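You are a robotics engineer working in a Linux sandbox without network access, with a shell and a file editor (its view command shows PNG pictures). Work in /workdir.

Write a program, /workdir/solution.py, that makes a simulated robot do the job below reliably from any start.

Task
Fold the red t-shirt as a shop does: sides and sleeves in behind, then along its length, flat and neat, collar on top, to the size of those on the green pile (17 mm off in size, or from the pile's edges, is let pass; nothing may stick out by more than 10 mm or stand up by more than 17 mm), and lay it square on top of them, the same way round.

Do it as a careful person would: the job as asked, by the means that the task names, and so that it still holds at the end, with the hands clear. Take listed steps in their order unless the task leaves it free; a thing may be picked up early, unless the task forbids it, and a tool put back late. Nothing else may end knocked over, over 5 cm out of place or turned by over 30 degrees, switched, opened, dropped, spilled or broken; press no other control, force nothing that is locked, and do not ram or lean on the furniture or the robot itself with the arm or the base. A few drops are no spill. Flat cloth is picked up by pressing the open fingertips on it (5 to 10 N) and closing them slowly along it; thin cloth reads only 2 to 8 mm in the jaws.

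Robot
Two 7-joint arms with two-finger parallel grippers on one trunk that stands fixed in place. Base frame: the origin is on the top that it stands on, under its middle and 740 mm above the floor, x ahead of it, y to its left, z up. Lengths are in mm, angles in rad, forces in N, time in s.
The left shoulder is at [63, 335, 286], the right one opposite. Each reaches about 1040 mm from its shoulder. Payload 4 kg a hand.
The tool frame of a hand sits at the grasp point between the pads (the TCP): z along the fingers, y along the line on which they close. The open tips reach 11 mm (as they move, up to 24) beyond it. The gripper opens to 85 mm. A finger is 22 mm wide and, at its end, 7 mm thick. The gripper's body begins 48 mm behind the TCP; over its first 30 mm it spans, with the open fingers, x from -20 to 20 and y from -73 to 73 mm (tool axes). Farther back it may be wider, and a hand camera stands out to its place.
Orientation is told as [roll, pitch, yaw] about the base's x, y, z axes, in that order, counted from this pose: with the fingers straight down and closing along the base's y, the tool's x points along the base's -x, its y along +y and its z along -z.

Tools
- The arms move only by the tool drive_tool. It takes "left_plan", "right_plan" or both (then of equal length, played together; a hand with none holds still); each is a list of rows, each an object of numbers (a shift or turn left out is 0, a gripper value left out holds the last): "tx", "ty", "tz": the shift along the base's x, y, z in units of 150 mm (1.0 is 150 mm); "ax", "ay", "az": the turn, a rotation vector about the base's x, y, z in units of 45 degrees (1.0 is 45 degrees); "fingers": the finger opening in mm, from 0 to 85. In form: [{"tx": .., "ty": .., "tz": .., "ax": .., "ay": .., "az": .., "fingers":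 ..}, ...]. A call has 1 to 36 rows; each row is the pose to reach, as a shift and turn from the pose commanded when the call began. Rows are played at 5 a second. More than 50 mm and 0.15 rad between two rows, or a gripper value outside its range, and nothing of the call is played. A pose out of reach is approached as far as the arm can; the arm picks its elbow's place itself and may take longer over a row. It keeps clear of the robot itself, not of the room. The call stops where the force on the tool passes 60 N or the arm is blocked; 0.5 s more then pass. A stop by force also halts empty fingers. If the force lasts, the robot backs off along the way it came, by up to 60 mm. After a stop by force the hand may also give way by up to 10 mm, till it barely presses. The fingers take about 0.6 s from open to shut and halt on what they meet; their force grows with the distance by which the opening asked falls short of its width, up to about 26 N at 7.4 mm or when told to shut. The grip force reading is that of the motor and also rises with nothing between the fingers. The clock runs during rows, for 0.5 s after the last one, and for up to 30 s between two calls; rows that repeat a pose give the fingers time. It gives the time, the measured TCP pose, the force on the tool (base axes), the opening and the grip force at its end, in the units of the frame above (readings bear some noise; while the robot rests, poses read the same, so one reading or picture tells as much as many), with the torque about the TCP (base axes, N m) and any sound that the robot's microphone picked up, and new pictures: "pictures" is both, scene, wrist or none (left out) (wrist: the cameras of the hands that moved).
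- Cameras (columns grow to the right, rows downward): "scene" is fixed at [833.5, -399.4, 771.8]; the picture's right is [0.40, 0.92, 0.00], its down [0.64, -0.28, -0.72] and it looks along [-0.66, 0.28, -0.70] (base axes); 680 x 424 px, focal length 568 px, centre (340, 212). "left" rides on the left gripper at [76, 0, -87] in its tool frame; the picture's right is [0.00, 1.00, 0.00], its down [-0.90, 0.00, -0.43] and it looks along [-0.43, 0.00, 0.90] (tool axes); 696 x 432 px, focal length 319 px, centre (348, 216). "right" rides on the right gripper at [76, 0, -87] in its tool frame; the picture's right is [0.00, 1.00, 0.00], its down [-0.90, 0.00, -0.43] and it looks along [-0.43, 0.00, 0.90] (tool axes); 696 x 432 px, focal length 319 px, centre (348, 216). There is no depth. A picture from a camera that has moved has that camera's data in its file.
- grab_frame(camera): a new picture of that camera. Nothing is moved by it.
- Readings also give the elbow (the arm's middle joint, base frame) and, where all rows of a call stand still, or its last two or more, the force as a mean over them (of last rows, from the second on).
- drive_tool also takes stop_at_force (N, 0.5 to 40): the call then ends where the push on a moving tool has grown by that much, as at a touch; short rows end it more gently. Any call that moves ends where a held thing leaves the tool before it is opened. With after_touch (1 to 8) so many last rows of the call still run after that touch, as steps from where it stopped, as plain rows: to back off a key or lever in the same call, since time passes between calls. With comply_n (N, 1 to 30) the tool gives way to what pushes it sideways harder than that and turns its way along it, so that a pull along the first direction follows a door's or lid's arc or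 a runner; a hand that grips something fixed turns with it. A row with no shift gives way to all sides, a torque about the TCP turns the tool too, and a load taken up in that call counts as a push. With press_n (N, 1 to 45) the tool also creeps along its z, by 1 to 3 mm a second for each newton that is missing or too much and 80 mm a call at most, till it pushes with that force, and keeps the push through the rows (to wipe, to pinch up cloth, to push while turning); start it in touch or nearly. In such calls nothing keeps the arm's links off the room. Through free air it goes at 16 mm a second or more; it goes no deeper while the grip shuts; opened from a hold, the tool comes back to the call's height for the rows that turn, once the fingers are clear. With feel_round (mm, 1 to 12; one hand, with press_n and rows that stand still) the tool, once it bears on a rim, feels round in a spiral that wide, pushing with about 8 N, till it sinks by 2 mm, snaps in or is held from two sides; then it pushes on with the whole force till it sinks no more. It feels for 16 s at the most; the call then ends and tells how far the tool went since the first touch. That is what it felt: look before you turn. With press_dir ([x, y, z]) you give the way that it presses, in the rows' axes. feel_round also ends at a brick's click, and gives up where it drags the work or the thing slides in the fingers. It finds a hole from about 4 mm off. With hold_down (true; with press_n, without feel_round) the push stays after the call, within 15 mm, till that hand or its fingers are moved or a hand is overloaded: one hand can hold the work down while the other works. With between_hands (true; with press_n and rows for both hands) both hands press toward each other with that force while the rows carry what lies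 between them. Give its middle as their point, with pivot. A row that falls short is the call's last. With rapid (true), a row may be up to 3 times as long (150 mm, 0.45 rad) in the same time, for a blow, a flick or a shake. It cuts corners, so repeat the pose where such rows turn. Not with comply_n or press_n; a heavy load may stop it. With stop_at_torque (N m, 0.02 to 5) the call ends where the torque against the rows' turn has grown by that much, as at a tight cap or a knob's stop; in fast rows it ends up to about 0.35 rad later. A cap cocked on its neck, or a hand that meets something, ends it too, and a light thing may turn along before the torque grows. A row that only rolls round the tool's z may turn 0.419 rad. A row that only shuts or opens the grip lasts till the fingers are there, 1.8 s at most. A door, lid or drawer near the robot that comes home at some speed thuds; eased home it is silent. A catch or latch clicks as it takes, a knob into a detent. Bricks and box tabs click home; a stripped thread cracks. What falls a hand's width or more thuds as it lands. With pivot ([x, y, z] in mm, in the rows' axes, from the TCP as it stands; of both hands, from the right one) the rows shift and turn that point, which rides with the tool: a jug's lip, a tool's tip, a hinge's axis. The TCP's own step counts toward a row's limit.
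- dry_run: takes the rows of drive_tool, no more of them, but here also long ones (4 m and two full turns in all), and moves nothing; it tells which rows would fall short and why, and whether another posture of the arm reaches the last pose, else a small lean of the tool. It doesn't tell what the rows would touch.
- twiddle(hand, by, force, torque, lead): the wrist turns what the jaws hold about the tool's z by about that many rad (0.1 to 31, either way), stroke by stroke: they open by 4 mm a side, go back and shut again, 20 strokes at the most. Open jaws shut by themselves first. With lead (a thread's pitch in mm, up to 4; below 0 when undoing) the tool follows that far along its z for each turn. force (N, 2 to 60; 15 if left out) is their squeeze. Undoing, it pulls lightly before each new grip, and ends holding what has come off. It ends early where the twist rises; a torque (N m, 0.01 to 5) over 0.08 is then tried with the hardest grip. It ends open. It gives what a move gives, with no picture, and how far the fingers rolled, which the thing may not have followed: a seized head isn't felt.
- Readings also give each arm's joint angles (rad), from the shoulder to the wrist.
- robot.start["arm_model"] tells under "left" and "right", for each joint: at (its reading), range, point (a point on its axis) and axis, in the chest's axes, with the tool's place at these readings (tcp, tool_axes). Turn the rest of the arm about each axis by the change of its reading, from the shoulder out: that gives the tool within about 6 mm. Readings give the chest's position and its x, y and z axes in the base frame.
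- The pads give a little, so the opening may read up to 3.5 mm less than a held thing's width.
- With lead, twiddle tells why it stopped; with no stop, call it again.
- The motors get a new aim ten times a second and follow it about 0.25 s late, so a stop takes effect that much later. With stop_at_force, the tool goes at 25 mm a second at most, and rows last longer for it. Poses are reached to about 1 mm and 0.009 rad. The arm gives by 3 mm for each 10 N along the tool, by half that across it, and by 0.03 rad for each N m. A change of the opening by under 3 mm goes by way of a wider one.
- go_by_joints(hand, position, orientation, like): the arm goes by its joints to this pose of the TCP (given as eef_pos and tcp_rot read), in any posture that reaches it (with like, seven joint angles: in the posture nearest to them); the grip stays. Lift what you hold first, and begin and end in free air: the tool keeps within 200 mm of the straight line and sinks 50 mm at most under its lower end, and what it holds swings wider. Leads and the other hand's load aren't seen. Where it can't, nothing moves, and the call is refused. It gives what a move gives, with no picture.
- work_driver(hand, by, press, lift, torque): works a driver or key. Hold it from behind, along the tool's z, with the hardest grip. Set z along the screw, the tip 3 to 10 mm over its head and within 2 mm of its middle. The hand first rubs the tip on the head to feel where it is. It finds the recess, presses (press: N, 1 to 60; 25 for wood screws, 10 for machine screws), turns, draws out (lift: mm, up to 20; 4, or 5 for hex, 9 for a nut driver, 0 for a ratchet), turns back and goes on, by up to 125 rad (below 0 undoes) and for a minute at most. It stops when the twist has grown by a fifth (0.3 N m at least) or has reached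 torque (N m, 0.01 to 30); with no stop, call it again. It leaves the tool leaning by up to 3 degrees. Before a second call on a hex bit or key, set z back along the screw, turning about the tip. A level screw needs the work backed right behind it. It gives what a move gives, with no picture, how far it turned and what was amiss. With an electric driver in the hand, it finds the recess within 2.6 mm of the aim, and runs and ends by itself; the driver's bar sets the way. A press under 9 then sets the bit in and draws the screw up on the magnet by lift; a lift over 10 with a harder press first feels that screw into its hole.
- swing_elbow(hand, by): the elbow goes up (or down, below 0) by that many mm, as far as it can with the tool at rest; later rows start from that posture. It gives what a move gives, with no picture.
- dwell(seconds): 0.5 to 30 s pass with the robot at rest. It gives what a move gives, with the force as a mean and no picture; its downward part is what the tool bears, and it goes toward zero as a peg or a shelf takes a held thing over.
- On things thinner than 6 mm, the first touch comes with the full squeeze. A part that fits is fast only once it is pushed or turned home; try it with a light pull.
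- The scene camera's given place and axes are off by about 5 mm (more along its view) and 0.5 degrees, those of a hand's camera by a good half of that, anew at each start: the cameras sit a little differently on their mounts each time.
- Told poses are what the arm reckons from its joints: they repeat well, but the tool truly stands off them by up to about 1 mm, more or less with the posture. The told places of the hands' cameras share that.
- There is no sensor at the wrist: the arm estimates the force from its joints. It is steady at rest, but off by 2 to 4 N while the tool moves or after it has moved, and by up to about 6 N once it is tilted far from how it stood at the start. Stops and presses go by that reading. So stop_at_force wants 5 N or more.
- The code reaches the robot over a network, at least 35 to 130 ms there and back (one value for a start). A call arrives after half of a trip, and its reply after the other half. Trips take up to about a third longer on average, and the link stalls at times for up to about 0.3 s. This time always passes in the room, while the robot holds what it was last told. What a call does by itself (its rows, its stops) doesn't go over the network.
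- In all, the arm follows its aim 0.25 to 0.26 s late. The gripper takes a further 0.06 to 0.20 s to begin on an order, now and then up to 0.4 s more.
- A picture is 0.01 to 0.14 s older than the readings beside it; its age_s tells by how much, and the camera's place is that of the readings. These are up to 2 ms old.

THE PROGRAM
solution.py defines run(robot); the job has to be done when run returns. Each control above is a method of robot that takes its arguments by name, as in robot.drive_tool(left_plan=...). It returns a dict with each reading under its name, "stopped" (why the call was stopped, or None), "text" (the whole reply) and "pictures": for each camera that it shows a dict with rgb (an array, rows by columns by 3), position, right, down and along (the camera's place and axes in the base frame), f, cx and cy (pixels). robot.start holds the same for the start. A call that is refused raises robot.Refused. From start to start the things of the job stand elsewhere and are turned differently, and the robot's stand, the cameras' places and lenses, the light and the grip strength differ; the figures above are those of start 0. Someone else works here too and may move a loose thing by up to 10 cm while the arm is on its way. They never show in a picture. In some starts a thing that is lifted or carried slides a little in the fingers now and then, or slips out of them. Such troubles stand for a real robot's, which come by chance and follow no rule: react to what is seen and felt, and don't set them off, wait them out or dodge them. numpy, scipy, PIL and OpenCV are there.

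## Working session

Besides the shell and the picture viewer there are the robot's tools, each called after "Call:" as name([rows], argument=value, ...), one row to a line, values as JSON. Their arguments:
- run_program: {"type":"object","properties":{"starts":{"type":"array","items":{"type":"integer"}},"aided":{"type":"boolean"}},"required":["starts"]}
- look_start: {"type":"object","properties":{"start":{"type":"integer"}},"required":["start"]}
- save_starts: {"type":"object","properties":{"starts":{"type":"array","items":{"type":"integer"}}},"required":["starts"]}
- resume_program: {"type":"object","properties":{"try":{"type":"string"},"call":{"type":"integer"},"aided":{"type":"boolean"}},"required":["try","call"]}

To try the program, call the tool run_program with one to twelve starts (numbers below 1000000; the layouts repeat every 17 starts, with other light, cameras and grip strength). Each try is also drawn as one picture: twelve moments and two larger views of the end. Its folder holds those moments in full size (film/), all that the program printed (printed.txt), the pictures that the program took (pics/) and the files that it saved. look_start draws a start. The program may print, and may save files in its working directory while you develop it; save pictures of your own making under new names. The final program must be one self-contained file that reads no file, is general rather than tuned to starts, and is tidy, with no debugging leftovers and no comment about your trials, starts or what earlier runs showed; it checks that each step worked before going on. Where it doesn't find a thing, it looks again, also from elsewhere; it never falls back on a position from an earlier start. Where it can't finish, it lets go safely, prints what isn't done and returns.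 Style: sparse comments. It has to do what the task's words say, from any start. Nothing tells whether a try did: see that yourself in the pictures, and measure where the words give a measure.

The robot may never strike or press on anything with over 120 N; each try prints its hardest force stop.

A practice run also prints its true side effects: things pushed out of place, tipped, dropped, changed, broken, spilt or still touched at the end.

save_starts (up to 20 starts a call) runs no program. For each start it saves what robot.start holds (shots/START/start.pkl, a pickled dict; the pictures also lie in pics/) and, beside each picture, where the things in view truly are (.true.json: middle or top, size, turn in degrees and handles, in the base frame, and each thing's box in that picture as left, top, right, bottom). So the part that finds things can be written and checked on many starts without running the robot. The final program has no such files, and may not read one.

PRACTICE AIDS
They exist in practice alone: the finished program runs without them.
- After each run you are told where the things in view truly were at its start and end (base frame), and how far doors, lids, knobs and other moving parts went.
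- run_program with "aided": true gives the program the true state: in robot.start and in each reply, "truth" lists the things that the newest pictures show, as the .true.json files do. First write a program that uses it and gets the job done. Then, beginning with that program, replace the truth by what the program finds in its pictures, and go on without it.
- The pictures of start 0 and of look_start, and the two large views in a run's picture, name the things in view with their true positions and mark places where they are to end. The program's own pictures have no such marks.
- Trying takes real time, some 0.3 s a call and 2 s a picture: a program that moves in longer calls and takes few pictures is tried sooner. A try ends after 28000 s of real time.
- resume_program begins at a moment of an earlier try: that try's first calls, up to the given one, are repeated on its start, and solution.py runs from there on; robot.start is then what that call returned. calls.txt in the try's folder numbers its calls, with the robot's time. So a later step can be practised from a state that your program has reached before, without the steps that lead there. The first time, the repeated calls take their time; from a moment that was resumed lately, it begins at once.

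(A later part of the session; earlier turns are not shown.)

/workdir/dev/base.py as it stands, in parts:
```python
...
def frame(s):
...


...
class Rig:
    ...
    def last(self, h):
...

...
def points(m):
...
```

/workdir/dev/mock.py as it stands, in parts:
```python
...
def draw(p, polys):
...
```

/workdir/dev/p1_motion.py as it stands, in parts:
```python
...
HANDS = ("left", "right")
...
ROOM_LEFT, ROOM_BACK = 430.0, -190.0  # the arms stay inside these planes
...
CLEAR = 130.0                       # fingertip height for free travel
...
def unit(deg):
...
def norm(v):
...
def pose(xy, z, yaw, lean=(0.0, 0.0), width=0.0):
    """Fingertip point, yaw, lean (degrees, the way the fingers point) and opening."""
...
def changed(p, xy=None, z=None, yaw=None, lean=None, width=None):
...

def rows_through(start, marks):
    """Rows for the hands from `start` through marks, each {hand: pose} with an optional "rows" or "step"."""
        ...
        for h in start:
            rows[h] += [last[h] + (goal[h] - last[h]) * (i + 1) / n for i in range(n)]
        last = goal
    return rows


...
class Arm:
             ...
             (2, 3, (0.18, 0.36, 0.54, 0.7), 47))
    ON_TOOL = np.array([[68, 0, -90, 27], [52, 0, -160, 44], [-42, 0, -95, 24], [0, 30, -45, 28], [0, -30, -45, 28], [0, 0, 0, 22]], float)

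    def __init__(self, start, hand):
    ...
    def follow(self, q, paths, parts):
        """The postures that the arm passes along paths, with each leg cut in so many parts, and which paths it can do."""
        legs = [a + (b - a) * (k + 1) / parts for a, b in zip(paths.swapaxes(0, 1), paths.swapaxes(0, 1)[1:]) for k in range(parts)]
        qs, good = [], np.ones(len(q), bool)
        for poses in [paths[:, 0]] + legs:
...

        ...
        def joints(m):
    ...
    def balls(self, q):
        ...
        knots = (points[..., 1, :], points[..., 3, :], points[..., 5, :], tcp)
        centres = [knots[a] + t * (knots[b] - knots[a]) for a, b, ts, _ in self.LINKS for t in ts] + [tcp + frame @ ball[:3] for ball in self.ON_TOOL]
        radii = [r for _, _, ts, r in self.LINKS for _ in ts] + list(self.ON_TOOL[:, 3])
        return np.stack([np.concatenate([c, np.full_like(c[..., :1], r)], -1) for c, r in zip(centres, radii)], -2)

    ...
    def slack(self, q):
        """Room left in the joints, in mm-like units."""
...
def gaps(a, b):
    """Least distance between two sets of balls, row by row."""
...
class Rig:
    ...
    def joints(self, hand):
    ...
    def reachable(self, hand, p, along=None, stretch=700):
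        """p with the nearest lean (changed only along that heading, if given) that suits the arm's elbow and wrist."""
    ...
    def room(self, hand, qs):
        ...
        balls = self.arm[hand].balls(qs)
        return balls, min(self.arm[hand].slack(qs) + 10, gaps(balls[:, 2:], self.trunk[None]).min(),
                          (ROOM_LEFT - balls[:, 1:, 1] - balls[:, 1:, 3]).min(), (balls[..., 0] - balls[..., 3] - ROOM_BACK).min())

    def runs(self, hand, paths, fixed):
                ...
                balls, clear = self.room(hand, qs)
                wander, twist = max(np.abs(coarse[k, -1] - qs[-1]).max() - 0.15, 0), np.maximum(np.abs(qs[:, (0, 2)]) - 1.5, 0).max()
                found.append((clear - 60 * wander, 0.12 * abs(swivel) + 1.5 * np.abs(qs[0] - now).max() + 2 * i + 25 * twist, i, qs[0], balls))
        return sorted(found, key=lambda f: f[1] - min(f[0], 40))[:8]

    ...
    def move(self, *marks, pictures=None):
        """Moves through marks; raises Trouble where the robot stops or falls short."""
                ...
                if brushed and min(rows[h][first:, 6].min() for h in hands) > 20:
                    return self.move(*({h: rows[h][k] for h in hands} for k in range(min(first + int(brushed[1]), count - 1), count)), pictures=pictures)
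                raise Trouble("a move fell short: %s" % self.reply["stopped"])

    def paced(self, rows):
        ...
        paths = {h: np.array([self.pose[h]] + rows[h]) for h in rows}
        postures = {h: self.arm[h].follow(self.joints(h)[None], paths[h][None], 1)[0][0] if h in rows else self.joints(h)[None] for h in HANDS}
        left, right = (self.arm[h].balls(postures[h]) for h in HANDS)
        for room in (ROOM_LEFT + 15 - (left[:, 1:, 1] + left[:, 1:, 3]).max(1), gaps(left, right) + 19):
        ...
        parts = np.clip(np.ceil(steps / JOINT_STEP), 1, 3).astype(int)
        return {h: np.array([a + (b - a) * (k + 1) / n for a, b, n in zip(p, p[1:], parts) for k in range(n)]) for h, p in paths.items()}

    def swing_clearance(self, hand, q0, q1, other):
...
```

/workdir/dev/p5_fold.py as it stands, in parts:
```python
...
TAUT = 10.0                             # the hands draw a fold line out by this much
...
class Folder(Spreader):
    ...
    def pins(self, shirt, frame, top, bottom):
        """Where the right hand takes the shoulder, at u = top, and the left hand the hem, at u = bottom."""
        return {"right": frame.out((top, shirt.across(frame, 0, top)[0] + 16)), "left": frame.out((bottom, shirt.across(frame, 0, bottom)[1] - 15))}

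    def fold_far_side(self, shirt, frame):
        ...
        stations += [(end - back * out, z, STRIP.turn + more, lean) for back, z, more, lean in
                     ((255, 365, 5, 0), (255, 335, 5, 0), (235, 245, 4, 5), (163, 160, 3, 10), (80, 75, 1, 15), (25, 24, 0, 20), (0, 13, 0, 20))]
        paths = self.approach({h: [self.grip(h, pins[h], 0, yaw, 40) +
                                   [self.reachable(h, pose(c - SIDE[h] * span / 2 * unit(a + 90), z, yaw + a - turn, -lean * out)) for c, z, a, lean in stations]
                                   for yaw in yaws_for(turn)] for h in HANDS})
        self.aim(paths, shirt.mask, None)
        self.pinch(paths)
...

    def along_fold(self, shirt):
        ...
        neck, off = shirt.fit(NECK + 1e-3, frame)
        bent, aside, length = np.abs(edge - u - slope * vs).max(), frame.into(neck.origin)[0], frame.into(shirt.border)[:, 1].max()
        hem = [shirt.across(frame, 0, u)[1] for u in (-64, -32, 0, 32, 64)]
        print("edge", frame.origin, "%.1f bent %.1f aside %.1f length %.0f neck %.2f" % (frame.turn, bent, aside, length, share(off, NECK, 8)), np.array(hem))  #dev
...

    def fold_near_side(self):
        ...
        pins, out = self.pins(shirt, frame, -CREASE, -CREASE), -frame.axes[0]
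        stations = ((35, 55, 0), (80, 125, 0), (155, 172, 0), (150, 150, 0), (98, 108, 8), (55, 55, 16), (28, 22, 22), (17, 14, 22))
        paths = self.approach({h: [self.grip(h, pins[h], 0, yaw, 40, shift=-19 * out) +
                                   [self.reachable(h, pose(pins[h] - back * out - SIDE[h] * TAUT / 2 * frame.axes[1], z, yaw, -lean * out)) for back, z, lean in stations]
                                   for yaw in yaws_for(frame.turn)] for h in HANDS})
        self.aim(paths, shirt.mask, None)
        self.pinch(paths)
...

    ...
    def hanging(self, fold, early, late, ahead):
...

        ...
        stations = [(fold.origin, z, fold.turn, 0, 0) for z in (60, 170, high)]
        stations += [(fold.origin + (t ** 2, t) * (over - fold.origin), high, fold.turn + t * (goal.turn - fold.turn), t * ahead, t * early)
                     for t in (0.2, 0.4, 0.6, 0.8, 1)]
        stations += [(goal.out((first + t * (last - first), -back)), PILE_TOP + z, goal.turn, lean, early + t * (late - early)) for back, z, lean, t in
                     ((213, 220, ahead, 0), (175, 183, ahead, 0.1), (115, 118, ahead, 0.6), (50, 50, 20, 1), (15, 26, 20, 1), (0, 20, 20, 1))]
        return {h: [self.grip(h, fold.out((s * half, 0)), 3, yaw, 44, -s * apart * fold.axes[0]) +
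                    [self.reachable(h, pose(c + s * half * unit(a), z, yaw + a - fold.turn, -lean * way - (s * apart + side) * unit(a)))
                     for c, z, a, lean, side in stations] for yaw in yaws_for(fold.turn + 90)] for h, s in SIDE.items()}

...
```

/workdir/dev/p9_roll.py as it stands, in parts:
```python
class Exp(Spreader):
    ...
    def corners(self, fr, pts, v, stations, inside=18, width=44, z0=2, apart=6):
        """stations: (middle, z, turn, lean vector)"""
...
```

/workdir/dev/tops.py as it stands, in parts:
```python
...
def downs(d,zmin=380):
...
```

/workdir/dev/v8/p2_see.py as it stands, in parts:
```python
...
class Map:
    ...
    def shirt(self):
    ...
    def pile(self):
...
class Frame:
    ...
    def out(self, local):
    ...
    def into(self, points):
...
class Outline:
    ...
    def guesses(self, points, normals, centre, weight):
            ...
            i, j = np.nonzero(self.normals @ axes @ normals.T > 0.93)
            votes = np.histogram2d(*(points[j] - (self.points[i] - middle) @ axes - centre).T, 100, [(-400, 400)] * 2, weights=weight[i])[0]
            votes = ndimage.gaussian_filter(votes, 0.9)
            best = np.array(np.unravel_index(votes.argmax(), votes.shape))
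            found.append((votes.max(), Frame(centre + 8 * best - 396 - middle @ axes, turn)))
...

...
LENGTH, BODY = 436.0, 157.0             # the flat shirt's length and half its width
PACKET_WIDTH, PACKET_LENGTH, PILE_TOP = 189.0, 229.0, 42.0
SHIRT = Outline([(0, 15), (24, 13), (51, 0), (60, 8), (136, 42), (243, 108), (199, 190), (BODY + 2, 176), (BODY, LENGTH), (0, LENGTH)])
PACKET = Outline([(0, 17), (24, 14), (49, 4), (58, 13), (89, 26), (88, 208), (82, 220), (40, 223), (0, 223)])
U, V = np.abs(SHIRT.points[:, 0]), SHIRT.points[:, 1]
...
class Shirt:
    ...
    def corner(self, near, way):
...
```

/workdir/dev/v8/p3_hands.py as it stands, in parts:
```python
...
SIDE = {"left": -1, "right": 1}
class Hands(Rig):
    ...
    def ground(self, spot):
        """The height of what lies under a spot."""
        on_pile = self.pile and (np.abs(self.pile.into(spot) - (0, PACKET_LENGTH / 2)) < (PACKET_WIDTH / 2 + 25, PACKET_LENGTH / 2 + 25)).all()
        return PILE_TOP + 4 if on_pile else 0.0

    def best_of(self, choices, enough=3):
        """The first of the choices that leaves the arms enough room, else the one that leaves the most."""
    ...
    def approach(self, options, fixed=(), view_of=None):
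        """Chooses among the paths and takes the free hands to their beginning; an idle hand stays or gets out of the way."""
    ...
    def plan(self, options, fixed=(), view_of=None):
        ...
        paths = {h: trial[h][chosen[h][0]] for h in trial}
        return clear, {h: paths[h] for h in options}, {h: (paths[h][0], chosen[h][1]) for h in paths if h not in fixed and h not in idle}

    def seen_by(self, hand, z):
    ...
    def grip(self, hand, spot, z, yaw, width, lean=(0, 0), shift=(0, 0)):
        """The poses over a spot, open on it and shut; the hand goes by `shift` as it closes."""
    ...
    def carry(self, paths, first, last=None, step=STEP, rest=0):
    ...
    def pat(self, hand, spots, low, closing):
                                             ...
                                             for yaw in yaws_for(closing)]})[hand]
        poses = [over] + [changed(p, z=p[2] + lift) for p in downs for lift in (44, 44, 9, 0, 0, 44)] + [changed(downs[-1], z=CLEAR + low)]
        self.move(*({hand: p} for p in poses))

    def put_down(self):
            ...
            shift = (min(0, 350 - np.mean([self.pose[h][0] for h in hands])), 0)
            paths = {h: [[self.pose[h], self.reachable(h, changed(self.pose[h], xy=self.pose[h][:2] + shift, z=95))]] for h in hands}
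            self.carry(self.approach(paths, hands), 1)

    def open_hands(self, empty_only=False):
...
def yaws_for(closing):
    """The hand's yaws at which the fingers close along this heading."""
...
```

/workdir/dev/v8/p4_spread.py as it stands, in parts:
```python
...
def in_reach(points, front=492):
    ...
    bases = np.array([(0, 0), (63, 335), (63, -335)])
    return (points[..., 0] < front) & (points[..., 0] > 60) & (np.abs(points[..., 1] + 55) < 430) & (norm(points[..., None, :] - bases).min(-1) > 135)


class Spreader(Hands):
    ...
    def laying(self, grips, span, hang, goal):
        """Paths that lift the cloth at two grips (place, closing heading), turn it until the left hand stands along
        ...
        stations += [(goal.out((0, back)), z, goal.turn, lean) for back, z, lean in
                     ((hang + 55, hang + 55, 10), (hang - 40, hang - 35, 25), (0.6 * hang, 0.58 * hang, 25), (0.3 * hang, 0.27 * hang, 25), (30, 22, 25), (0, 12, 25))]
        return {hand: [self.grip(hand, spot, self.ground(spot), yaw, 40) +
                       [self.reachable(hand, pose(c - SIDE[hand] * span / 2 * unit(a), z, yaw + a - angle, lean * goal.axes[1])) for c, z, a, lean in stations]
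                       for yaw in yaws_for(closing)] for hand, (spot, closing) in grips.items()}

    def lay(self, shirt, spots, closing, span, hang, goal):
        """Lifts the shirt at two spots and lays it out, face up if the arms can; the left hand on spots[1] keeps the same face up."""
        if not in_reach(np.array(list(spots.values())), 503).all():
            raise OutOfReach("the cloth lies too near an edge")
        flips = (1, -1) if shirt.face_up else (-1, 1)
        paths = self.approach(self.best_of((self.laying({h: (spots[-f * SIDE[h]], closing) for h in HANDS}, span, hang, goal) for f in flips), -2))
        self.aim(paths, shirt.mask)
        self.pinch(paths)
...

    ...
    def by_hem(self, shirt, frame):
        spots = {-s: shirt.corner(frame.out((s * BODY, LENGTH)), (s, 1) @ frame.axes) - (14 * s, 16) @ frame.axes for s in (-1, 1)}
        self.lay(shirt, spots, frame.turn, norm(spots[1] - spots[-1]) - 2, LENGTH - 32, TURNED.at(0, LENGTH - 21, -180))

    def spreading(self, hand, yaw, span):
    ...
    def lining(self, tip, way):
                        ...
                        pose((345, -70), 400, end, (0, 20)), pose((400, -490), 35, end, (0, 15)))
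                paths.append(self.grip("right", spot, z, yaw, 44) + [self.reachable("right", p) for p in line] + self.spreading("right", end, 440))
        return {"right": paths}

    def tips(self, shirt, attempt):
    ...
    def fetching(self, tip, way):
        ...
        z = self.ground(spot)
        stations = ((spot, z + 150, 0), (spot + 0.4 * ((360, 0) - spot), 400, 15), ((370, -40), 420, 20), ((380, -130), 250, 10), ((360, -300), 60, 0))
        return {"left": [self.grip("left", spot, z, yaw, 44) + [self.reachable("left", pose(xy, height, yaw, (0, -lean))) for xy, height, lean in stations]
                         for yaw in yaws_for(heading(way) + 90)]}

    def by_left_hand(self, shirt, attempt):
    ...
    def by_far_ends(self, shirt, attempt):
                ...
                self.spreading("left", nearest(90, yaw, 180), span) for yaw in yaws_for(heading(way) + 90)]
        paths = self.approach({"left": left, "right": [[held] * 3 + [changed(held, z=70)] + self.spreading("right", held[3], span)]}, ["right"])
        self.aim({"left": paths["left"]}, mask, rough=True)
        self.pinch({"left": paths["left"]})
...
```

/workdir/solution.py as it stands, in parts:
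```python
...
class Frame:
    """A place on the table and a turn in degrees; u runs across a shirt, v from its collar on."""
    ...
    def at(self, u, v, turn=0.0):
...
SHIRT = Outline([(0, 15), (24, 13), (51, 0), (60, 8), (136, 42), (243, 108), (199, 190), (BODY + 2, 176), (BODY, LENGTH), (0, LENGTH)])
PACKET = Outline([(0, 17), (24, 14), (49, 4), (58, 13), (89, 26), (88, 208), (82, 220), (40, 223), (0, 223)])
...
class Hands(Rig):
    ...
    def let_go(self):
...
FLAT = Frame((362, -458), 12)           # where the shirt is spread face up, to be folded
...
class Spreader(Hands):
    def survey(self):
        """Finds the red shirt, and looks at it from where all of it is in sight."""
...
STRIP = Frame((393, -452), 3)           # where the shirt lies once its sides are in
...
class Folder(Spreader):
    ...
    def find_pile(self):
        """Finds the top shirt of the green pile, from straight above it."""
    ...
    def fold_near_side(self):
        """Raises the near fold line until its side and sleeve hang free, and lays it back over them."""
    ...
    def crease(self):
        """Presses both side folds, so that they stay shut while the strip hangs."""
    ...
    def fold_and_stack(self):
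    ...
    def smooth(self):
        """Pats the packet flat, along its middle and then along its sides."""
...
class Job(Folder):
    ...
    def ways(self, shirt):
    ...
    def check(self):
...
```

```bash
cd /workdir/dev; cp ../solution.py /tmp/before.py; python3 - <<'EOF'
def sub(f,a,b):
    s=open(f).read(); assert s.count(a)==1,(f,a,s.count(a)); open(f,'w').write(s.replace(a,b))
f='p1_motion.py'
sub(f,'''[-42, 0, -95, 24], [0, 30, -45, 28],''','''[-42, 0, -95, 24],
                        [0, 30, -45, 28],''')
sub(f,'''        legs = [a + (b - a) * (k + 1) / parts for a, b in zip(paths.swapaxes(0, 1), paths.swapaxes(0, 1)[1:]) for k in range(parts)]
''','''        legs = divided(paths.swapaxes(0, 1), itertools.repeat(parts))
''')
sub(f,'''def rows_through(''','''def divided(points, parts):
    """The points after the first, with each leg cut in so many parts."""
    return [a + (b - a) * (k + 1) / n for a, b, n in zip(points, points[1:], parts) for k in range(n)]


def rows_through(''')
sub(f,'''            rows[h] += [last[h] + (goal[h] - last[h]) * (i + 1) / n for i in range(n)]
''','''            rows[h] += divided([last[h], goal[h]], [n])
''')
sub(f,'''for t in ts] + [tcp + frame @ ball[:3] for ball in self.ON_TOOL]
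''','''for t in ts]
        centres += [tcp + frame @ ball[:3] for ball in self.ON_TOOL]
''')
sub(f,'''        return balls, min(self.arm[hand].slack(qs) + 10, gaps(balls[:, 2:], self.trunk[None]).min(),
                          (ROOM_LEFT - balls[:, 1:, 1] - balls[:, 1:, 3]).min(), (balls[..., 0] - balls[..., 3] - ROOM_BACK).min())
''','''        walls = min((ROOM_LEFT - balls[:, 1:, 1] - balls[:, 1:, 3]).min(), (balls[..., 0] - balls[..., 3] - ROOM_BACK).min())
        return balls, min(self.arm[hand].slack(qs) + 10, gaps(balls[:, 2:], self.trunk[None]).min(), walls)
''')
sub(f,'''                wander, twist = max(np.abs(coarse[k, -1] - qs[-1]).max() - 0.15, 0), np.maximum(np.abs(qs[:, (0, 2)]) - 1.5, 0).max()
                found.append((clear - 60 * wander, 0.12 * abs(swivel) + 1.5 * np.abs(qs[0] - now).max() + 2 * i + 25 * twist, i, qs[0], balls))
''','''                wander = max(np.abs(coarse[k, -1] - qs[-1]).max() - 0.15, 0)
                twist = np.maximum(np.abs(qs[:, (0, 2)]) - 1.5, 0).max()
                cost = 0.12 * abs(swivel) + 1.5 * np.abs(qs[0] - now).max() + 2 * i + 25 * twist
                found.append((clear - 60 * wander, cost, i, qs[0], balls))
''')
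sub(f,'''                    return self.move(*({h: rows[h][k] for h in hands} for k in range(min(first + int(brushed[1]), count - 1), count)), pictures=pictures)
''','''                    to_go = range(min(first + int(brushed[1]), count - 1), count)
                    return self.move(*({h: rows[h][k] for h in hands} for k in to_go), pictures=pictures)
''')
sub(f,'''        postures = {h: self.arm[h].follow(self.joints(h)[None], paths[h][None], 1)[0][0] if h in rows else self.joints(h)[None] for h in HANDS}
''','''        postures = {h: self.joints(h)[None] for h in HANDS}
        for h in rows:
            postures[h] = self.arm[h].follow(postures[h], paths[h][None], 1)[0][0]
''')
sub(f,'''        return {h: np.array([a + (b - a) * (k + 1) / n for a, b, n in zip(p, p[1:], parts) for k in range(n)]) for h, p in paths.items()}
''','''        return {h: np.array(divided(path, parts)) for h, path in paths.items()}
''')
f='p2_see.py'
sub(f,'''            votes = np.histogram2d(*(points[j] - (self.points[i] - middle) @ axes - centre).T, 100, [(-400, 400)] * 2, weights=weight[i])[0]
            votes = ndimage.gaussian_filter(votes, 0.9)
''','''            places = points[j] - (self.points[i] - middle) @ axes - centre
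            votes = ndimage.gaussian_filter(np.histogram2d(*places.T, 100, [(-400, 400)] * 2, weights=weight[i])[0], 0.9)
''')
sub(f,'''(199, 190), (BODY + 2, 176),''','''(199, 190),
                 (BODY + 2, 176),''')
f='p3_hands.py'
sub(f,'''        on_pile = self.pile and (np.abs(self.pile.into(spot) - (0, PACKET_LENGTH / 2)) < (PACKET_WIDTH / 2 + 25, PACKET_LENGTH / 2 + 25)).all()
''','''        half = np.array([PACKET_WIDTH, PACKET_LENGTH]) / 2
        on_pile = self.pile and (np.abs(self.pile.into(spot) - (0, half[1])) < half + 25).all()
''')
sub(f,'''        return clear, {h: paths[h] for h in options}, {h: (paths[h][0], chosen[h][1]) for h in paths if h not in fixed and h not in idle}
''','''        goals = {h: (paths[h][0], chosen[h][1]) for h in paths if h not in fixed and h not in idle}
        return clear, {h: paths[h] for h in options}, goals
''')
sub(f,'''        poses = [over] + [changed(p, z=p[2] + lift) for p in downs for lift in (44, 44, 9, 0, 0, 44)] + [changed(downs[-1], z=CLEAR + low)]
        self.move(*({hand: p} for p in poses))
''','''        pats = [changed(p, z=p[2] + lift) for p in downs for lift in (44, 44, 9, 0, 0, 44)]
        self.move(*({hand: p} for p in [over, *pats, changed(downs[-1], z=CLEAR + low)]))
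''')
sub(f,'''            paths = {h: [[self.pose[h], self.reachable(h, changed(self.pose[h], xy=self.pose[h][:2] + shift, z=95))]] for h in hands}
            self.carry(self.approach(paths, hands), 1)
''','''            low = {h: self.reachable(h, changed(self.pose[h], xy=self.pose[h][:2] + shift, z=95)) for h in hands}
            self.carry(self.approach({h: [[self.pose[h], low[h]]] for h in hands}, hands), 1)
''')
f='p4_spread.py'
sub(f,'''    return (points[..., 0] < front) & (points[..., 0] > 60) & (np.abs(points[..., 1] + 55) < 430) & (norm(points[..., None, :] - bases).min(-1) > 135)
''','''    x, y = points[..., 0], points[..., 1]
    return (x < front) & (x > 60) & (np.abs(y + 55) < 430) & (norm(points[..., None, :] - bases).min(-1) > 135)
''')
sub(f,'''(0.6 * hang, 0.58 * hang, 25), (0.3 * hang''','''(0.6 * hang, 0.58 * hang, 25),
                      (0.3 * hang''')
sub(f,'''lean * goal.axes[1])) for c, z, a, lean in stations]
''','''lean * goal.axes[1]))
                        for c, z, a, lean in stations]
''')
sub(f,'''        """Lifts the shirt at two spots and lays it out, face up if the arms can; the left hand on spots[1] keeps the same face up."""
''','''        """Lifts the shirt at two spots and lays it out, face up if the arms can; the left hand on spots[1] keeps the face."""
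''')
sub(f,'''        paths = self.approach(self.best_of((self.laying({h: (spots[-f * SIDE[h]], closing) for h in HANDS}, span, hang, goal) for f in flips), -2))
''','''        choices = (self.laying({h: (spots[-flip * SIDE[h]], closing) for h in HANDS}, span, hang, goal) for flip in flips)
        paths = self.approach(self.best_of(choices, -2))
''')
sub(f,'''        spots = {-s: shirt.corner(frame.out((s * BODY, LENGTH)), (s, 1) @ frame.axes) - (14 * s, 16) @ frame.axes for s in (-1, 1)}
''','''        corners = {s: shirt.corner(frame.out((s * BODY, LENGTH)), (s, 1) @ frame.axes) for s in (-1, 1)}
        spots = {-s: corner - (14 * s, 16) @ frame.axes for s, corner in corners.items()}
''')
sub(f,'''for p in line] + self.spreading("right", end, 440))
''','''for p in line] +
                             self.spreading("right", end, 440))
''')
sub(f,'''400, 15), ((370, -40), 420, 20),''','''400, 15),
                    ((370, -40), 420, 20),''')
sub(f,'''        return {"left": [self.grip("left", spot, z, yaw, 44) + [self.reachable("left", pose(xy, height, yaw, (0, -lean))) for xy, height, lean in stations]
''','''        return {"left": [self.grip("left", spot, z, yaw, 44) +
                         [self.reachable("left", pose(xy, height, yaw, (0, -lean))) for xy, height, lean in stations]
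''')
sub(f,'''        paths = self.approach({"left": left, "right": [[held] * 3 + [changed(held, z=70)] + self.spreading("right", held[3], span)]}, ["right"])
''','''        right = [[held] * 3 + [changed(held, z=70)] + self.spreading("right", held[3], span)]
        paths = self.approach({"left": left, "right": right}, ["right"])
''')
f='p5_fold.py'
sub(f,'''[0] + 16)), "left": frame''','''[0] + 16)),
                "left": frame''')
sub(f,'''(163, 160, 3, 10), (80, 75''','''(163, 160, 3, 10),
                      (80, 75''')
sub(f,'''        paths = self.approach({h: [self.grip(h, pins[h], 0, yaw, 40) +
                                   [self.reachable(h, pose(c - SIDE[h] * span / 2 * unit(a + 90), z, yaw + a - turn, -lean * out)) for c, z, a, lean in stations]
                                   for yaw in yaws_for(turn)] for h in HANDS})
''','''        options = {h: [self.grip(h, pins[h], 0, yaw, 40) +
                       [self.reachable(h, pose(c - SIDE[h] * span / 2 * unit(a + 90), z, yaw + a - turn, -lean * out))
                        for c, z, a, lean in stations]
                       for yaw in yaws_for(turn)] for h in HANDS}
        paths = self.approach(options)
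''')
sub(f,'''        bent, aside, length = np.abs(edge - u - slope * vs).max(), frame.into(neck.origin)[0], frame.into(shirt.border)[:, 1].max()
''','''        bent = np.abs(edge - u - slope * vs).max()
        aside, length = frame.into(neck.origin)[0], frame.into(shirt.border)[:, 1].max()
''')
sub(f,'''(98, 108, 8), (55, 55''','''
                    (98, 108, 8), (55, 55''')
sub(f,'''(150, 150, 0), \n''','''(150, 150, 0),\n''')
sub(f,'''        paths = self.approach({h: [self.grip(h, pins[h], 0, yaw, 40, shift=-19 * out) +
                                   [self.reachable(h, pose(pins[h] - back * out - SIDE[h] * TAUT / 2 * frame.axes[1], z, yaw, -lean * out)) for back, z, lean in stations]
                                   for yaw in yaws_for(frame.turn)] for h in HANDS})
''','''        options = {h: [self.grip(h, pins[h], 0, yaw, 40, shift=-19 * out) +
                       [self.reachable(h, pose(pins[h] - back * out - SIDE[h] * TAUT / 2 * frame.axes[1], z, yaw, -lean * out))
                        for back, z, lean in stations]
                       for yaw in yaws_for(frame.turn)] for h in HANDS}
        paths = self.approach(options)
''')
sub(f,'''        stations += [(fold.origin + (t ** 2, t) * (over - fold.origin), high, fold.turn + t * (goal.turn - fold.turn), t * ahead, t * early)
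                     for t in (0.2, 0.4, 0.6, 0.8, 1)]
        stations += [(goal.out((first + t * (last - first), -back)), PILE_TOP + z, goal.turn, lean, early + t * (late - early)) for back, z, lean, t in
                     ((213, 220, ahead, 0), (175, 183, ahead, 0.1), (115, 118, ahead, 0.6), (50, 50, 20, 1), (15, 26, 20, 1), (0, 20, 20, 1))]
''','''        for t in (0.2, 0.4, 0.6, 0.8, 1):
            place = fold.origin + (t ** 2, t) * (over - fold.origin)
            stations.append((place, high, fold.turn + t * (goal.turn - fold.turn), t * ahead, t * early))
        for back, z, lean, t in ((213, 220, ahead, 0), (175, 183, ahead, 0.1), (115, 118, ahead, 0.6),
                                 (50, 50, 20, 1), (15, 26, 20, 1), (0, 20, 20, 1)):
            place = goal.out((first + t * (last - first), -back))
            stations.append((place, PILE_TOP + z, goal.turn, lean, early + t * (late - early)))
''')
sub(f,'''yaw + a - fold.turn, -lean * way''','''yaw + a - fold.turn,
                                            -lean * way''')
EOF
./final.sh; awk '{ if (length($0)>130) n++; if (length($0)>m) m=length($0)} END {print NR, n, m}' ../solution.py; cat t25.py; cat mock.py | head -70
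```

```text
1186  130
from mock import *
import solution as S
from solution import *
g=S.Job(Mock(9)); g.var={}
g.robot.start['stopped']=None
for h in HANDS: g.robot.start[h+'_finger_force']=0
g.pile=Frame((326,131),271).at(0,-114.5)
g.pat('left',g.pile.out(np.array([(0,40.),(0,80),(0,120),(0,160),(30,160),(30,120),(30,80)])),48,1)
print('ok',g.pose['left'])
import pickle, json, numpy as np, sys, cv2
sys.path.insert(0, "/workdir")
from kin import *
class Refused(Exception): pass
class Mock:
    """kinematics only; pictures are flat polygons drawn on the table by a script"""
    Refused = Refused
    def __init__(self, s, scene=None):
        self.s = s; self.scene = scene; self.npic = 0
        self.start = pickle.load(open(f"/workdir/shots/{s}/start.pkl", "rb"))
        self.truth = self.start["truth"] = json.load(open(f"/workdir/shots/{s}/pics/000_scene.true.json"))["things"]
        self.arm = {h: Arm(self.start, h) for h in ("left", "right")}
        self.q = {h: np.array(self.start[h + "_joint angles"]) for h in self.arm}
        self.cmd = {h: self.arm[h].fk(self.q[h])[:2] for h in self.arm}
        self.t = 0; self.w = {h: 85 for h in self.arm}; self.opens = 0
    def cam(self, h):
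        x, R, _, _ = self.arm[h].fk(self.q[h])
        return dict(position=x + R @ [76, 0, -87], right=R @ [0, 1, 0], down=R @ [-.9024, 0, -.4308], along=R @ [-.4308, 0, .9024], f=318.8, cx=348., cy=216.)
    def reply(self, cams=()):
        r = dict(self.start); r["time"] = self.t; r["text"] = ""
        for h in self.arm:
            x, R, P, A = self.arm[h].fk(self.q[h])
            r[h + "_eef_pos"] = x; r[h + "_tcp_rot"] = Rot.from_matrix(R @ R0).as_euler("xyz"); r[h + "_joint angles"] = self.q[h].tolist(); r[h+"_width"]=max(3.5,self.w[h])
            if P[3, 1] > 372 or P[5, 1] > 385: print("   !! WALL", h, P[3], P[5])
        r["pictures"] = {}
        for c in cams:
            p = self.cam(c); p["rgb"] = self.scene(self, p); r["pictures"][c] = p
        r["truth"] = self.truth
        return r
    def drive_tool(self, left_plan=None, right_plan=None, rapid=False, pictures=None, **kw):
        for h, plan in (("left", left_plan), ("right", right_plan)):
            if not plan: continue
            assert len(plan) <= 36
            p0, Ra = self.cmd[h]; pl, Rl = p0, Ra
            for i, row in enumerate(plan):
                p = p0 + 150 * np.array([row.get(k, 0) for k in ("tx", "ty", "tz")])
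                R = Rot.from_rotvec(np.pi / 4 * np.array([row.get(k, 0) for k in ("ax", "ay", "az")])).as_matrix() @ Ra
                k = 3 if rapid else 1
                assert np.linalg.norm(p - pl) <= 50 * k and np.linalg.norm(Rot.from_matrix(R @ Rl.T).as_rotvec()) <= .15 * k, (h, i, p - pl)
                pl, Rl = p, R
                self.q[h], e, f = self.arm[h].ik(p, R, self.q[h])
                w = row.get("fingers", self.w[h])
                if self.w[h] == 0 and w > 0: self.opens += 1
                self.w[h] = w
                if e > 2 or f > .02: print("   !! short", h, i, p, round(e), round(f, 2), np.round(self.q[h], 2).tolist())
                P = self.arm[h].fk(self.q[h])[2]
                if P[3, 1] > 372 or P[5, 1] > 385: print("   !! WALL", h, P[3], P[5])
            self.cmd[h] = p, R
        self.t += .6 + .2 * len(left_plan or right_plan)
        return self.reply([h for h, p in (("left", left_plan), ("right", right_plan)) if p] if pictures else ())
    def go_by_joints(self, hand, position, orientation, like):
        R = Rot.from_euler("xyz", orientation).as_matrix() @ R0
        q, e, f = self.arm[hand].ik(np.array(position), R, like)
        self.t += 1.2 + 1.5 * np.abs(q - self.q[hand]).max(); self.q[hand] = q; self.cmd[hand] = np.array(position), R
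        return self.reply()
    def grab_frame(self, camera): self.t += .1; return self.reply([camera])
    def dwell(self, seconds): self.t += seconds; return self.reply()
def draw(p, polys):
    im = np.full((432, 696, 3), 150, np.uint8)
    for poly, z, col in polys:
        v = np.c_[poly, np.full(len(poly), z)] - p["position"]; d = np.maximum(v @ p["along"], 1)
        uv = np.c_[p["cx"] + p["f"] * (v @ p["right"]) / d, p["cy"] + p["f"] * (v @ p["down"]) / d]
        cv2.fillPoly(im, [np.clip(uv, -1e4, 1e4).round().astype(np.int32)], col)
    return im
```

```bash
cd /workdir/dev; cat > t26.py <<'EOF'
import importlib.util,sys,json,ast,re
from mock import *
def load(f,n):
    s=importlib.util.spec_from_file_location(n,f); m=importlib.util.module_from_spec(s); s.loader.exec_module(m); return m
class Rec(Mock):
    def __init__(s,k):
        super().__init__(k); s.log=[]; s.start['stopped']=None; s.polys=[]
        for h in ('left','right'): s.start[h+'_finger_force']=60
        s.scene=lambda m,p: draw(p,m.polys)
    def drive_tool(s,**kw): s.log.append([list(r.values()) for h in ('left_plan','right_plan') for r in kw.get(h,[])]); return super().drive_tool(**kw)
    def go_by_joints(s,**kw): s.log.append([kw['like']]); return super().go_by_joints(**kw)
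def go(S):
    r=Rec(9); g=S.Job(r); red=(200,60,60)
    pile=S.Frame((326,131),271).at(0,-114.5); P=(pile.out(S.PACKET.points),30,(40,110,60))
    star=lambda f,z=4:(f.out([(-20,150),(20,150),(20,200),(-20,200)]),z,(240,240,240))
    r.polys=[P,(S.FLAT.out(S.SHIRT.points),4,red),star(S.FLAT)]
    g.find_pile(); sh=g.survey()
    for way,how in list(g.ways(sh))+[(g.by_hem,S.FLAT)]:
        try: way(sh,how); print(way.__name__,'ok')
        except S.Trouble as t: print(way.__name__,t); g.let_go()
    pts=S.SHIRT.points.copy(); pts[:,0]=np.minimum(pts[:,0],81)
    r.polys=[P,(S.STRIP.out(pts),7,red),star(S.STRIP)]; g.fold_near_side()
    pts[:,0]=np.maximum(pts[:,0],-81)
    r.polys=[P,(S.STRIP.out(pts),7,red),star(S.STRIP)]; g.crease(); g.fold_and_stack()
    r.polys=[P,(pile.out(S.PACKET.points*(1.06,1.02)),55,red)]; g.smooth(); g.check(); print(g.worst)
    return r.log
a=go(load('/tmp/before.py','a')); b=go(load('/workdir/solution.py','b'))
print(len(a),len(b),max(np.abs(np.array(x)-np.array(y)).max() for x,y in zip(a,b)))
src=open('/workdir/solution.py').read()
for n in sorted({x.name for x in ast.walk(ast.parse(src)) if isinstance(x,(ast.FunctionDef,ast.ClassDef))}|set(re.findall(r'\b[A-Z][A-Z_]{2,}\b',src))):
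    if len(re.findall(r'\b'+n+r'\b',src))<2: print('unused',n)
EOF
time python3 t26.py 2>&1 | grep -v '!!' | tail -30
```

```text
fold_far_side ok
by_shoulders the arms have no room there
by_hem ok
by_far_ends ok
by_left_hand ok
by_hem ok
('its size', np.float64(0.3316903099142223))
fold_far_side ok
by_shoulders the arms have no room there
by_hem ok
by_far_ends ok
by_left_hand ok
by_hem ok
('its size', np.float64(0.3316903099142223))
90 90 0.0
unused CHAIN_APPROX_NONE
unused INTER_LINEAR
unused INTER_NEAREST
unused RETR_EXTERNAL
unused TM_SQDIFF
real	0m39.665s
user	0m38.999s
sys	0m0.934s
```

```bash
cd /workdir; grep -c "#dev\|self.var\|truth\|open(" solution.py; cp solution.py dev/final_a.py
```

```text
0
```

Call:
run_program(starts=[29,30,31,32,33,34,35,36,37,38,39,40], aided=false)

```text
start 29: the program ran to its end; ended at 1263 s after 276 calls; force stops 0; side effects: none; picture: runs/038_start29/film.png
truly, at the start (base frame, mm): red t-shirt middle [273.0, -43.0, 26.0], its own corners (two of the hem, then the upper outer ends) [[255.0, -38.0, 1.0], [292.0, -93.0, 1.0], [316.0, -128.0, 5.0], [202.0, 26.0, 1.0]], the middle of its top edge [281.0, -158.0, 1.0], 24% lying open; folded t-shirt middle [273.0, 222.0, 31.0], turned 90.0 degrees; folded t-shirt middle [263.0, 220.0, 10.0], turned 87.0 degrees
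truly, at the end (base frame, mm): red t-shirt middle [278.0, 218.0, 54.0], its own corners (two of the hem, then the upper outer ends) [[195.0, 214.0, 45.0], [173.0, 293.0, 46.0], [218.0, 187.0, 61.0], [242.0, 243.0, 52.0]], the middle of its top edge [167.0, 212.0, 43.0], 28% lying open; folded t-shirt middle [273.0, 222.0, 31.0], turned 90.0 degrees; folded t-shirt middle [263.0, 220.0, 10.0], turned 87.0 degrees; battery cover middle [147.0, -550.0, 16.0], turned 180.0 degrees
While pressing the side folds: the side fold is not straight
The shirt lies folded on the pile.

start 30: the program ran to its end; ended at 587 s after 125 calls; force stops 0; side effects: none; picture: runs/038_start30/film.png
truly, at the start (base frame, mm): red t-shirt middle [287.0, -117.0, 26.0], its own corners (two of the hem, then the upper outer ends) [[269.0, -112.0, 1.0], [306.0, -167.0, 1.0], [329.0, -202.0, 5.0], [217.0, -47.0, 1.0]], the middle of its top edge [293.0, -232.0, 1.0], 24% lying open; folded t-shirt middle [377.0, 149.0, 31.0], turned 85.0 degrees; folded t-shirt middle [367.0, 151.0, 10.0], turned 82.0 degrees
truly, at the end (base frame, mm): red t-shirt middle [384.0, 140.0, 54.0], its own corners (two of the hem, then the upper outer ends) [[291.0, 66.0, 45.0], [300.0, 164.0, 46.0], [324.0, 86.0, 59.0], [347.0, 170.0, 55.0]], the middle of its top edge [272.0, 157.0, 43.0], 27% lying open; folded t-shirt middle [377.0, 149.0, 31.0], turned 85.0 degrees; folded t-shirt middle [367.0, 151.0, 10.0], turned 82.0 degrees; battery cover middle [197.0, -550.0, 16.0], turned 180.0 degrees
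The shirt lies folded on the pile.

start 31: the program ran to its end; ended at 2628 s after 548 calls; force stops 0; side effects: none; picture: runs/038_start31/film.png
truly, at the start (base frame, mm): red t-shirt middle [250.0, -44.0, 26.0], its own corners (two of the hem, then the upper outer ends) [[235.0, -32.0, 1.0], [247.0, -98.0, 1.0], [255.0, -139.0, 5.0], [213.0, 47.0, 1.0]], the middle of its top edge [210.0, -153.0, 1.0], 24% lying open; folded t-shirt middle [308.0, 216.0, 31.0], turned 121.0 degrees; folded t-shirt middle [302.0, 211.0, 10.0], turned 118.0 degrees
truly, at the end (base frame, mm): red t-shirt middle [321.0, 221.0, 53.0], its own corners (two of the hem, then the upper outer ends) [[241.0, 137.0, 46.0], [224.0, 204.0, 48.0], [290.0, 157.0, 57.0], [274.0, 226.0, 50.0]], the middle of its top edge [228.0, 164.0, 45.0], 27% lying open; folded t-shirt middle [308.0, 216.0, 31.0], turned 121.0 degrees; folded t-shirt middle [302.0, 211.0, 10.0], turned 118.0 degrees; battery cover middle [147.0, -550.0, 16.0], turned 180.0 degrees
While measuring it: the packet is off in its size
While measuring it: the packet is off in its size
While spreading the shirt and folding its far side in: the cloth did not draw out
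While measuring it: the packet is off in its size
The shirt lies folded on the pile.

start 32: the program ran to its end; ended at 564 s after 118 calls; force stops 0; side effects: none; picture: runs/038_start32/film.png
truly, at the start (base frame, mm): red t-shirt middle [226.0, -106.0, 26.0], its own corners (two of the hem, then the upper outer ends) [[208.0, -104.0, 1.0], [254.0, -152.0, 1.0], [283.0, -182.0, 5.0], [145.0, -49.0, 1.0]], the middle of its top edge [253.0, -218.0, 1.0], 24% lying open; folded t-shirt middle [329.0, 129.0, 31.0], turned 83.0 degrees; folded t-shirt middle [319.0, 133.0, 10.0], turned 80.0 degrees
truly, at the end (base frame, mm): red t-shirt middle [336.0, 130.0, 53.0], its own corners (two of the hem, then the upper outer ends) [[224.0, 100.0, 46.0], [258.0, 159.0, 50.0], [267.0, 110.0, 57.0], [312.0, 164.0, 50.0]], the middle of its top edge [228.0, 138.0, 43.0], 28% lying open; folded t-shirt middle [329.0, 129.0, 31.0], turned 83.0 degrees; folded t-shirt middle [319.0, 133.0, 10.0], turned 80.0 degrees; battery cover middle [147.0, -550.0, 16.0], turned 180.0 degrees
The shirt lies folded on the pile.

start 33: the program ran to its end; ended at 630 s after 128 calls; force stops 0; side effects: none; picture: runs/038_start33/film.png
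truly, at the start (base frame, mm): red t-shirt middle [324.0, -161.0, 26.0], its own corners (two of the hem, then the upper outer ends) [[305.0, -160.0, 1.0], [353.0, -206.0, 1.0], [384.0, -235.0, 5.0], [240.0, -108.0, 1.0]], the middle of its top edge [355.0, -272.0, 1.0], 24% lying open; folded t-shirt middle [345.0, 271.0, 31.0], turned 85.0 degrees; folded t-shirt middle [335.0, 274.0, 10.0], turned 82.0 degrees
truly, at the end (base frame, mm): red t-shirt middle [355.0, 266.0, 52.0], its own corners (two of the hem, then the upper outer ends) [[243.0, 227.0, 47.0], [268.0, 305.0, 50.0], [291.0, 238.0, 55.0], [304.0, 311.0, 52.0]], the middle of its top edge [249.0, 284.0, 44.0], 27% lying open; folded t-shirt middle [345.0, 271.0, 31.0], turned 85.0 degrees; folded t-shirt middle [335.0, 274.0, 10.0], turned 82.0 degrees; battery cover middle [197.0, -550.0, 16.0], turned 180.0 degrees
The shirt lies folded on the pile.

start 34: the program ran to its end; ended at 712 s after 152 calls; force stops 0; side effects: none; picture: runs/038_start34/film.png
truly, at the start (base frame, mm): red t-shirt middle [263.0, -137.0, 26.0], its own corners (two of the hem, then the upper outer ends) [[244.0, -138.0, 1.0], [298.0, -177.0, 1.0], [333.0, -201.0, 5.0], [173.0, -97.0, 1.0]], the middle of its top edge [310.0, -242.0, 1.0], 24% lying open; battery cover middle [147.0, -550.0, 16.0], turned 180.0 degrees; folded t-shirt middle [302.0, 251.0, 31.0], turned 65.0 degrees
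truly, at the end (base frame, mm): red t-shirt middle [309.0, 244.0, 55.0], its own corners (two of the hem, then the upper outer ends) [[226.0, 241.0, 43.0], [268.0, 288.0, 44.0], [237.0, 230.0, 60.0], [287.0, 279.0, 54.0]], the middle of its top edge [200.0, 296.0, 43.0], 28% lying open; folded t-shirt middle [302.0, 251.0, 31.0], turned 65.0 degrees; folded t-shirt middle [293.0, 246.0, 10.0], turned 63.0 degrees; battery cover middle [147.0, -550.0, 16.0], turned 180.0 degrees
The shirt lies folded on the pile.

start 35: the program ran to its end; ended at 1076 s after 223 calls; force stops 0; side effects: none; picture: runs/038_start35/film.png
truly, at the start (base frame, mm): red t-shirt middle [262.0, -129.0, 26.0], its own corners (two of the hem, then the upper outer ends) [[243.0, -129.0, 1.0], [296.0, -170.0, 1.0], [330.0, -195.0, 5.0], [173.0, -86.0, 1.0]], the middle of its top edge [306.0, -235.0, 1.0], 24% lying open; folded t-shirt middle [326.0, 261.0, 31.0], turned 100.0 degrees
truly, at the end (base frame, mm): red t-shirt middle [337.0, 266.0, 52.0], its own corners (two of the hem, then the upper outer ends) [[245.0, 203.0, 54.0], [226.0, 298.0, 47.0], [285.0, 218.0, 57.0], [279.0, 307.0, 52.0]], the middle of its top edge [231.0, 259.0, 45.0], 28% lying open; folded t-shirt middle [326.0, 261.0, 31.0], turned 100.0 degrees; folded t-shirt middle [315.0, 249.0, 10.0], turned 98.0 degrees; battery cover middle [147.0, -550.0, 16.0], turned 180.0 degrees
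While folding it along its length onto the pile: the shirt is no longer where it was seen
While folding it along its length onto the pile: the shirt is no longer where it was seen
While folding it along its length onto the pile: the shirt is no longer where it was seen
While folding it along its length onto the pile: the shirt is no longer where it was seen
The shirt lies folded on the pile.

start 36: the program ran to its end; ended at 1061 s after 229 calls; force stops 0; side effects: none; picture: runs/038_start36/film.png
truly, at the start (base frame, mm): red t-shirt middle [228.0, -146.0, 26.0], its own corners (two of the hem, then the upper outer ends) [[209.0, -142.0, 1.0], [251.0, -194.0, 1.0], [277.0, -227.0, 5.0], [152.0, -82.0, 1.0]], the middle of its top edge [244.0, -260.0, 1.0], 24% lying open; folded t-shirt middle [314.0, 271.0, 31.0], turned 80.0 degrees; folded t-shirt middle [304.0, 273.0, 10.0], turned 77.0 degrees
truly, at the end (base frame, mm): red t-shirt middle [316.0, 266.0, 53.0], its own corners (two of the hem, then the upper outer ends) [[208.0, 239.0, 48.0], [217.0, 317.0, 46.0], [277.0, 231.0, 60.0], [278.0, 315.0, 51.0]], the middle of its top edge [213.0, 297.0, 46.0], 26% lying open; folded t-shirt middle [314.0, 271.0, 31.0], turned 80.0 degrees; folded t-shirt middle [304.0, 273.0, 10.0], turned 77.0 degrees; battery cover middle [147.0, -550.0, 16.0], turned 180.0 degrees
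While spreading the shirt and folding its far side in: the cloth did not draw out
The shirt lies folded on the pile.

start 37: the program ran to its end; ended at 594 s after 128 calls; force stops 0; side effects: none; picture: runs/038_start37/film.png
truly, at the start (base frame, mm): red t-shirt middle [243.0, -129.0, 26.0], its own corners (two of the hem, then the upper outer ends) [[224.0, -130.0, 1.0], [278.0, -169.0, 1.0], [313.0, -193.0, 5.0], [153.0, -89.0, 1.0]], the middle of its top edge [290.0, -234.0, 1.0], 24% lying open; folded t-shirt middle [326.0, 131.0, 31.0], turned 91.0 degrees; folded t-shirt middle [316.0, 127.0, 10.0], turned 89.0 degrees
truly, at the end (base frame, mm): red t-shirt middle [336.0, 127.0, 53.0], its own corners (two of the hem, then the upper outer ends) [[247.0, 90.0, 56.0], [266.0, 151.0, 54.0], [278.0, 75.0, 61.0], [279.0, 162.0, 56.0]], the middle of its top edge [226.0, 122.0, 43.0], 27% lying open; folded t-shirt middle [326.0, 131.0, 31.0], turned 91.0 degrees; folded t-shirt middle [316.0, 127.0, 10.0], turned 89.0 degrees; battery cover middle [147.0, -550.0, 16.0], turned 180.0 degrees
The shirt lies folded on the pile.

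start 38: the program ran to its end; ended at 557 s after 117 calls; force stops 0; side effects: none; picture: runs/038_start38/film.png
truly, at the start (base frame, mm): red t-shirt middle [257.0, -45.0, 26.0], its own corners (two of the hem, then the upper outer ends) [[240.0, -37.0, 1.0], [272.0, -96.0, 1.0], [292.0, -133.0, 5.0], [194.0, 31.0, 1.0]], the middle of its top edge [253.0, -160.0, 1.0], 24% lying open; folded t-shirt middle [328.0, 141.0, 31.0], turned 73.0 degrees; folded t-shirt middle [319.0, 139.0, 10.0], turned 70.0 degrees; battery cover middle [147.0, -550.0, 16.0], turned 180.0 degrees
truly, at the end (base frame, mm): red t-shirt middle [339.0, 129.0, 53.0], its own corners (two of the hem, then the upper outer ends) [[240.0, 101.0, 43.0], [259.0, 214.0, 46.0], [289.0, 86.0, 61.0], [299.0, 144.0, 48.0]], the middle of its top edge [233.0, 173.0, 46.0], 28% lying open; folded t-shirt middle [328.0, 141.0, 31.0], turned 73.0 degrees; folded t-shirt middle [319.0, 139.0, 10.0], turned 70.0 degrees; battery cover middle [147.0, -550.0, 16.0], turned 180.0 degrees
The shirt lies folded on the pile.

start 39: the program ran to its end; ended at 1174 s after 263 calls; force stops 0; side effects: none; picture: runs/038_start39/film.png
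truly, at the start (base frame, mm): red t-shirt middle [342.0, -136.0, 26.0], its own corners (two of the hem, then the upper outer ends) [[328.0, -123.0, 1.0], [336.0, -190.0, 1.0], [342.0, -231.0, 5.0], [310.0, -43.0, 1.0]], the middle of its top edge [297.0, -242.0, 1.0], 24% lying open; folded t-shirt middle [289.0, 258.0, 31.0], turned 60.0 degrees
truly, at the end (base frame, mm): red t-shirt middle [294.0, 264.0, 52.0], its own corners (two of the hem, then the upper outer ends) [[196.0, 277.0, 46.0], [233.0, 329.0, 47.0], [214.0, 252.0, 58.0], [268.0, 327.0, 53.0]], the middle of its top edge [203.0, 331.0, 43.0], 28% lying open; folded t-shirt middle [289.0, 258.0, 31.0], turned 60.0 degrees; folded t-shirt middle [280.0, 255.0, 10.0], turned 57.0 degrees; battery cover middle [147.0, -550.0, 16.0], turned 180.0 degrees
While folding it along its length onto the pile: the shirt is no longer where it was seen
While folding it along its length onto the pile: the shirt is no longer where it was seen
While folding it along its length onto the pile: the shirt is no longer where it was seen
While folding it along its length onto the pile: the shirt is no longer where it was seen
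The shirt lies folded on the pile.

start 40: the program ran to its end; ended at 590 s after 123 calls; force stops 0; side effects: none; picture: runs/038_start40/film.png
truly, at the start (base frame, mm): red t-shirt middle [349.0, -46.0, 26.0], its own corners (two of the hem, then the upper outer ends) [[330.0, -45.0, 1.0], [380.0, -89.0, 1.0], [412.0, -117.0, 5.0], [264.0, 4.0, 1.0]], the middle of its top edge [384.0, -155.0, 1.0], 24% lying open; folded t-shirt middle [375.0, 181.0, 31.0], turned 66.0 degrees; folded t-shirt middle [366.0, 176.0, 10.0], turned 63.0 degrees
truly, at the end (base frame, mm): red t-shirt middle [376.0, 174.0, 53.0], its own corners (two of the hem, then the upper outer ends) [[279.0, 183.0, 54.0], [311.0, 244.0, 48.0], [297.0, 167.0, 59.0], [351.0, 230.0, 51.0]], the middle of its top edge [272.0, 217.0, 43.0], 27% lying open; folded t-shirt middle [375.0, 181.0, 31.0], turned 66.0 degrees; folded t-shirt middle [366.0, 176.0, 10.0], turned 63.0 degrees; battery cover middle [197.0, -550.0, 16.0], turned 180.0 degrees
The shirt lies folded on the pile.
```

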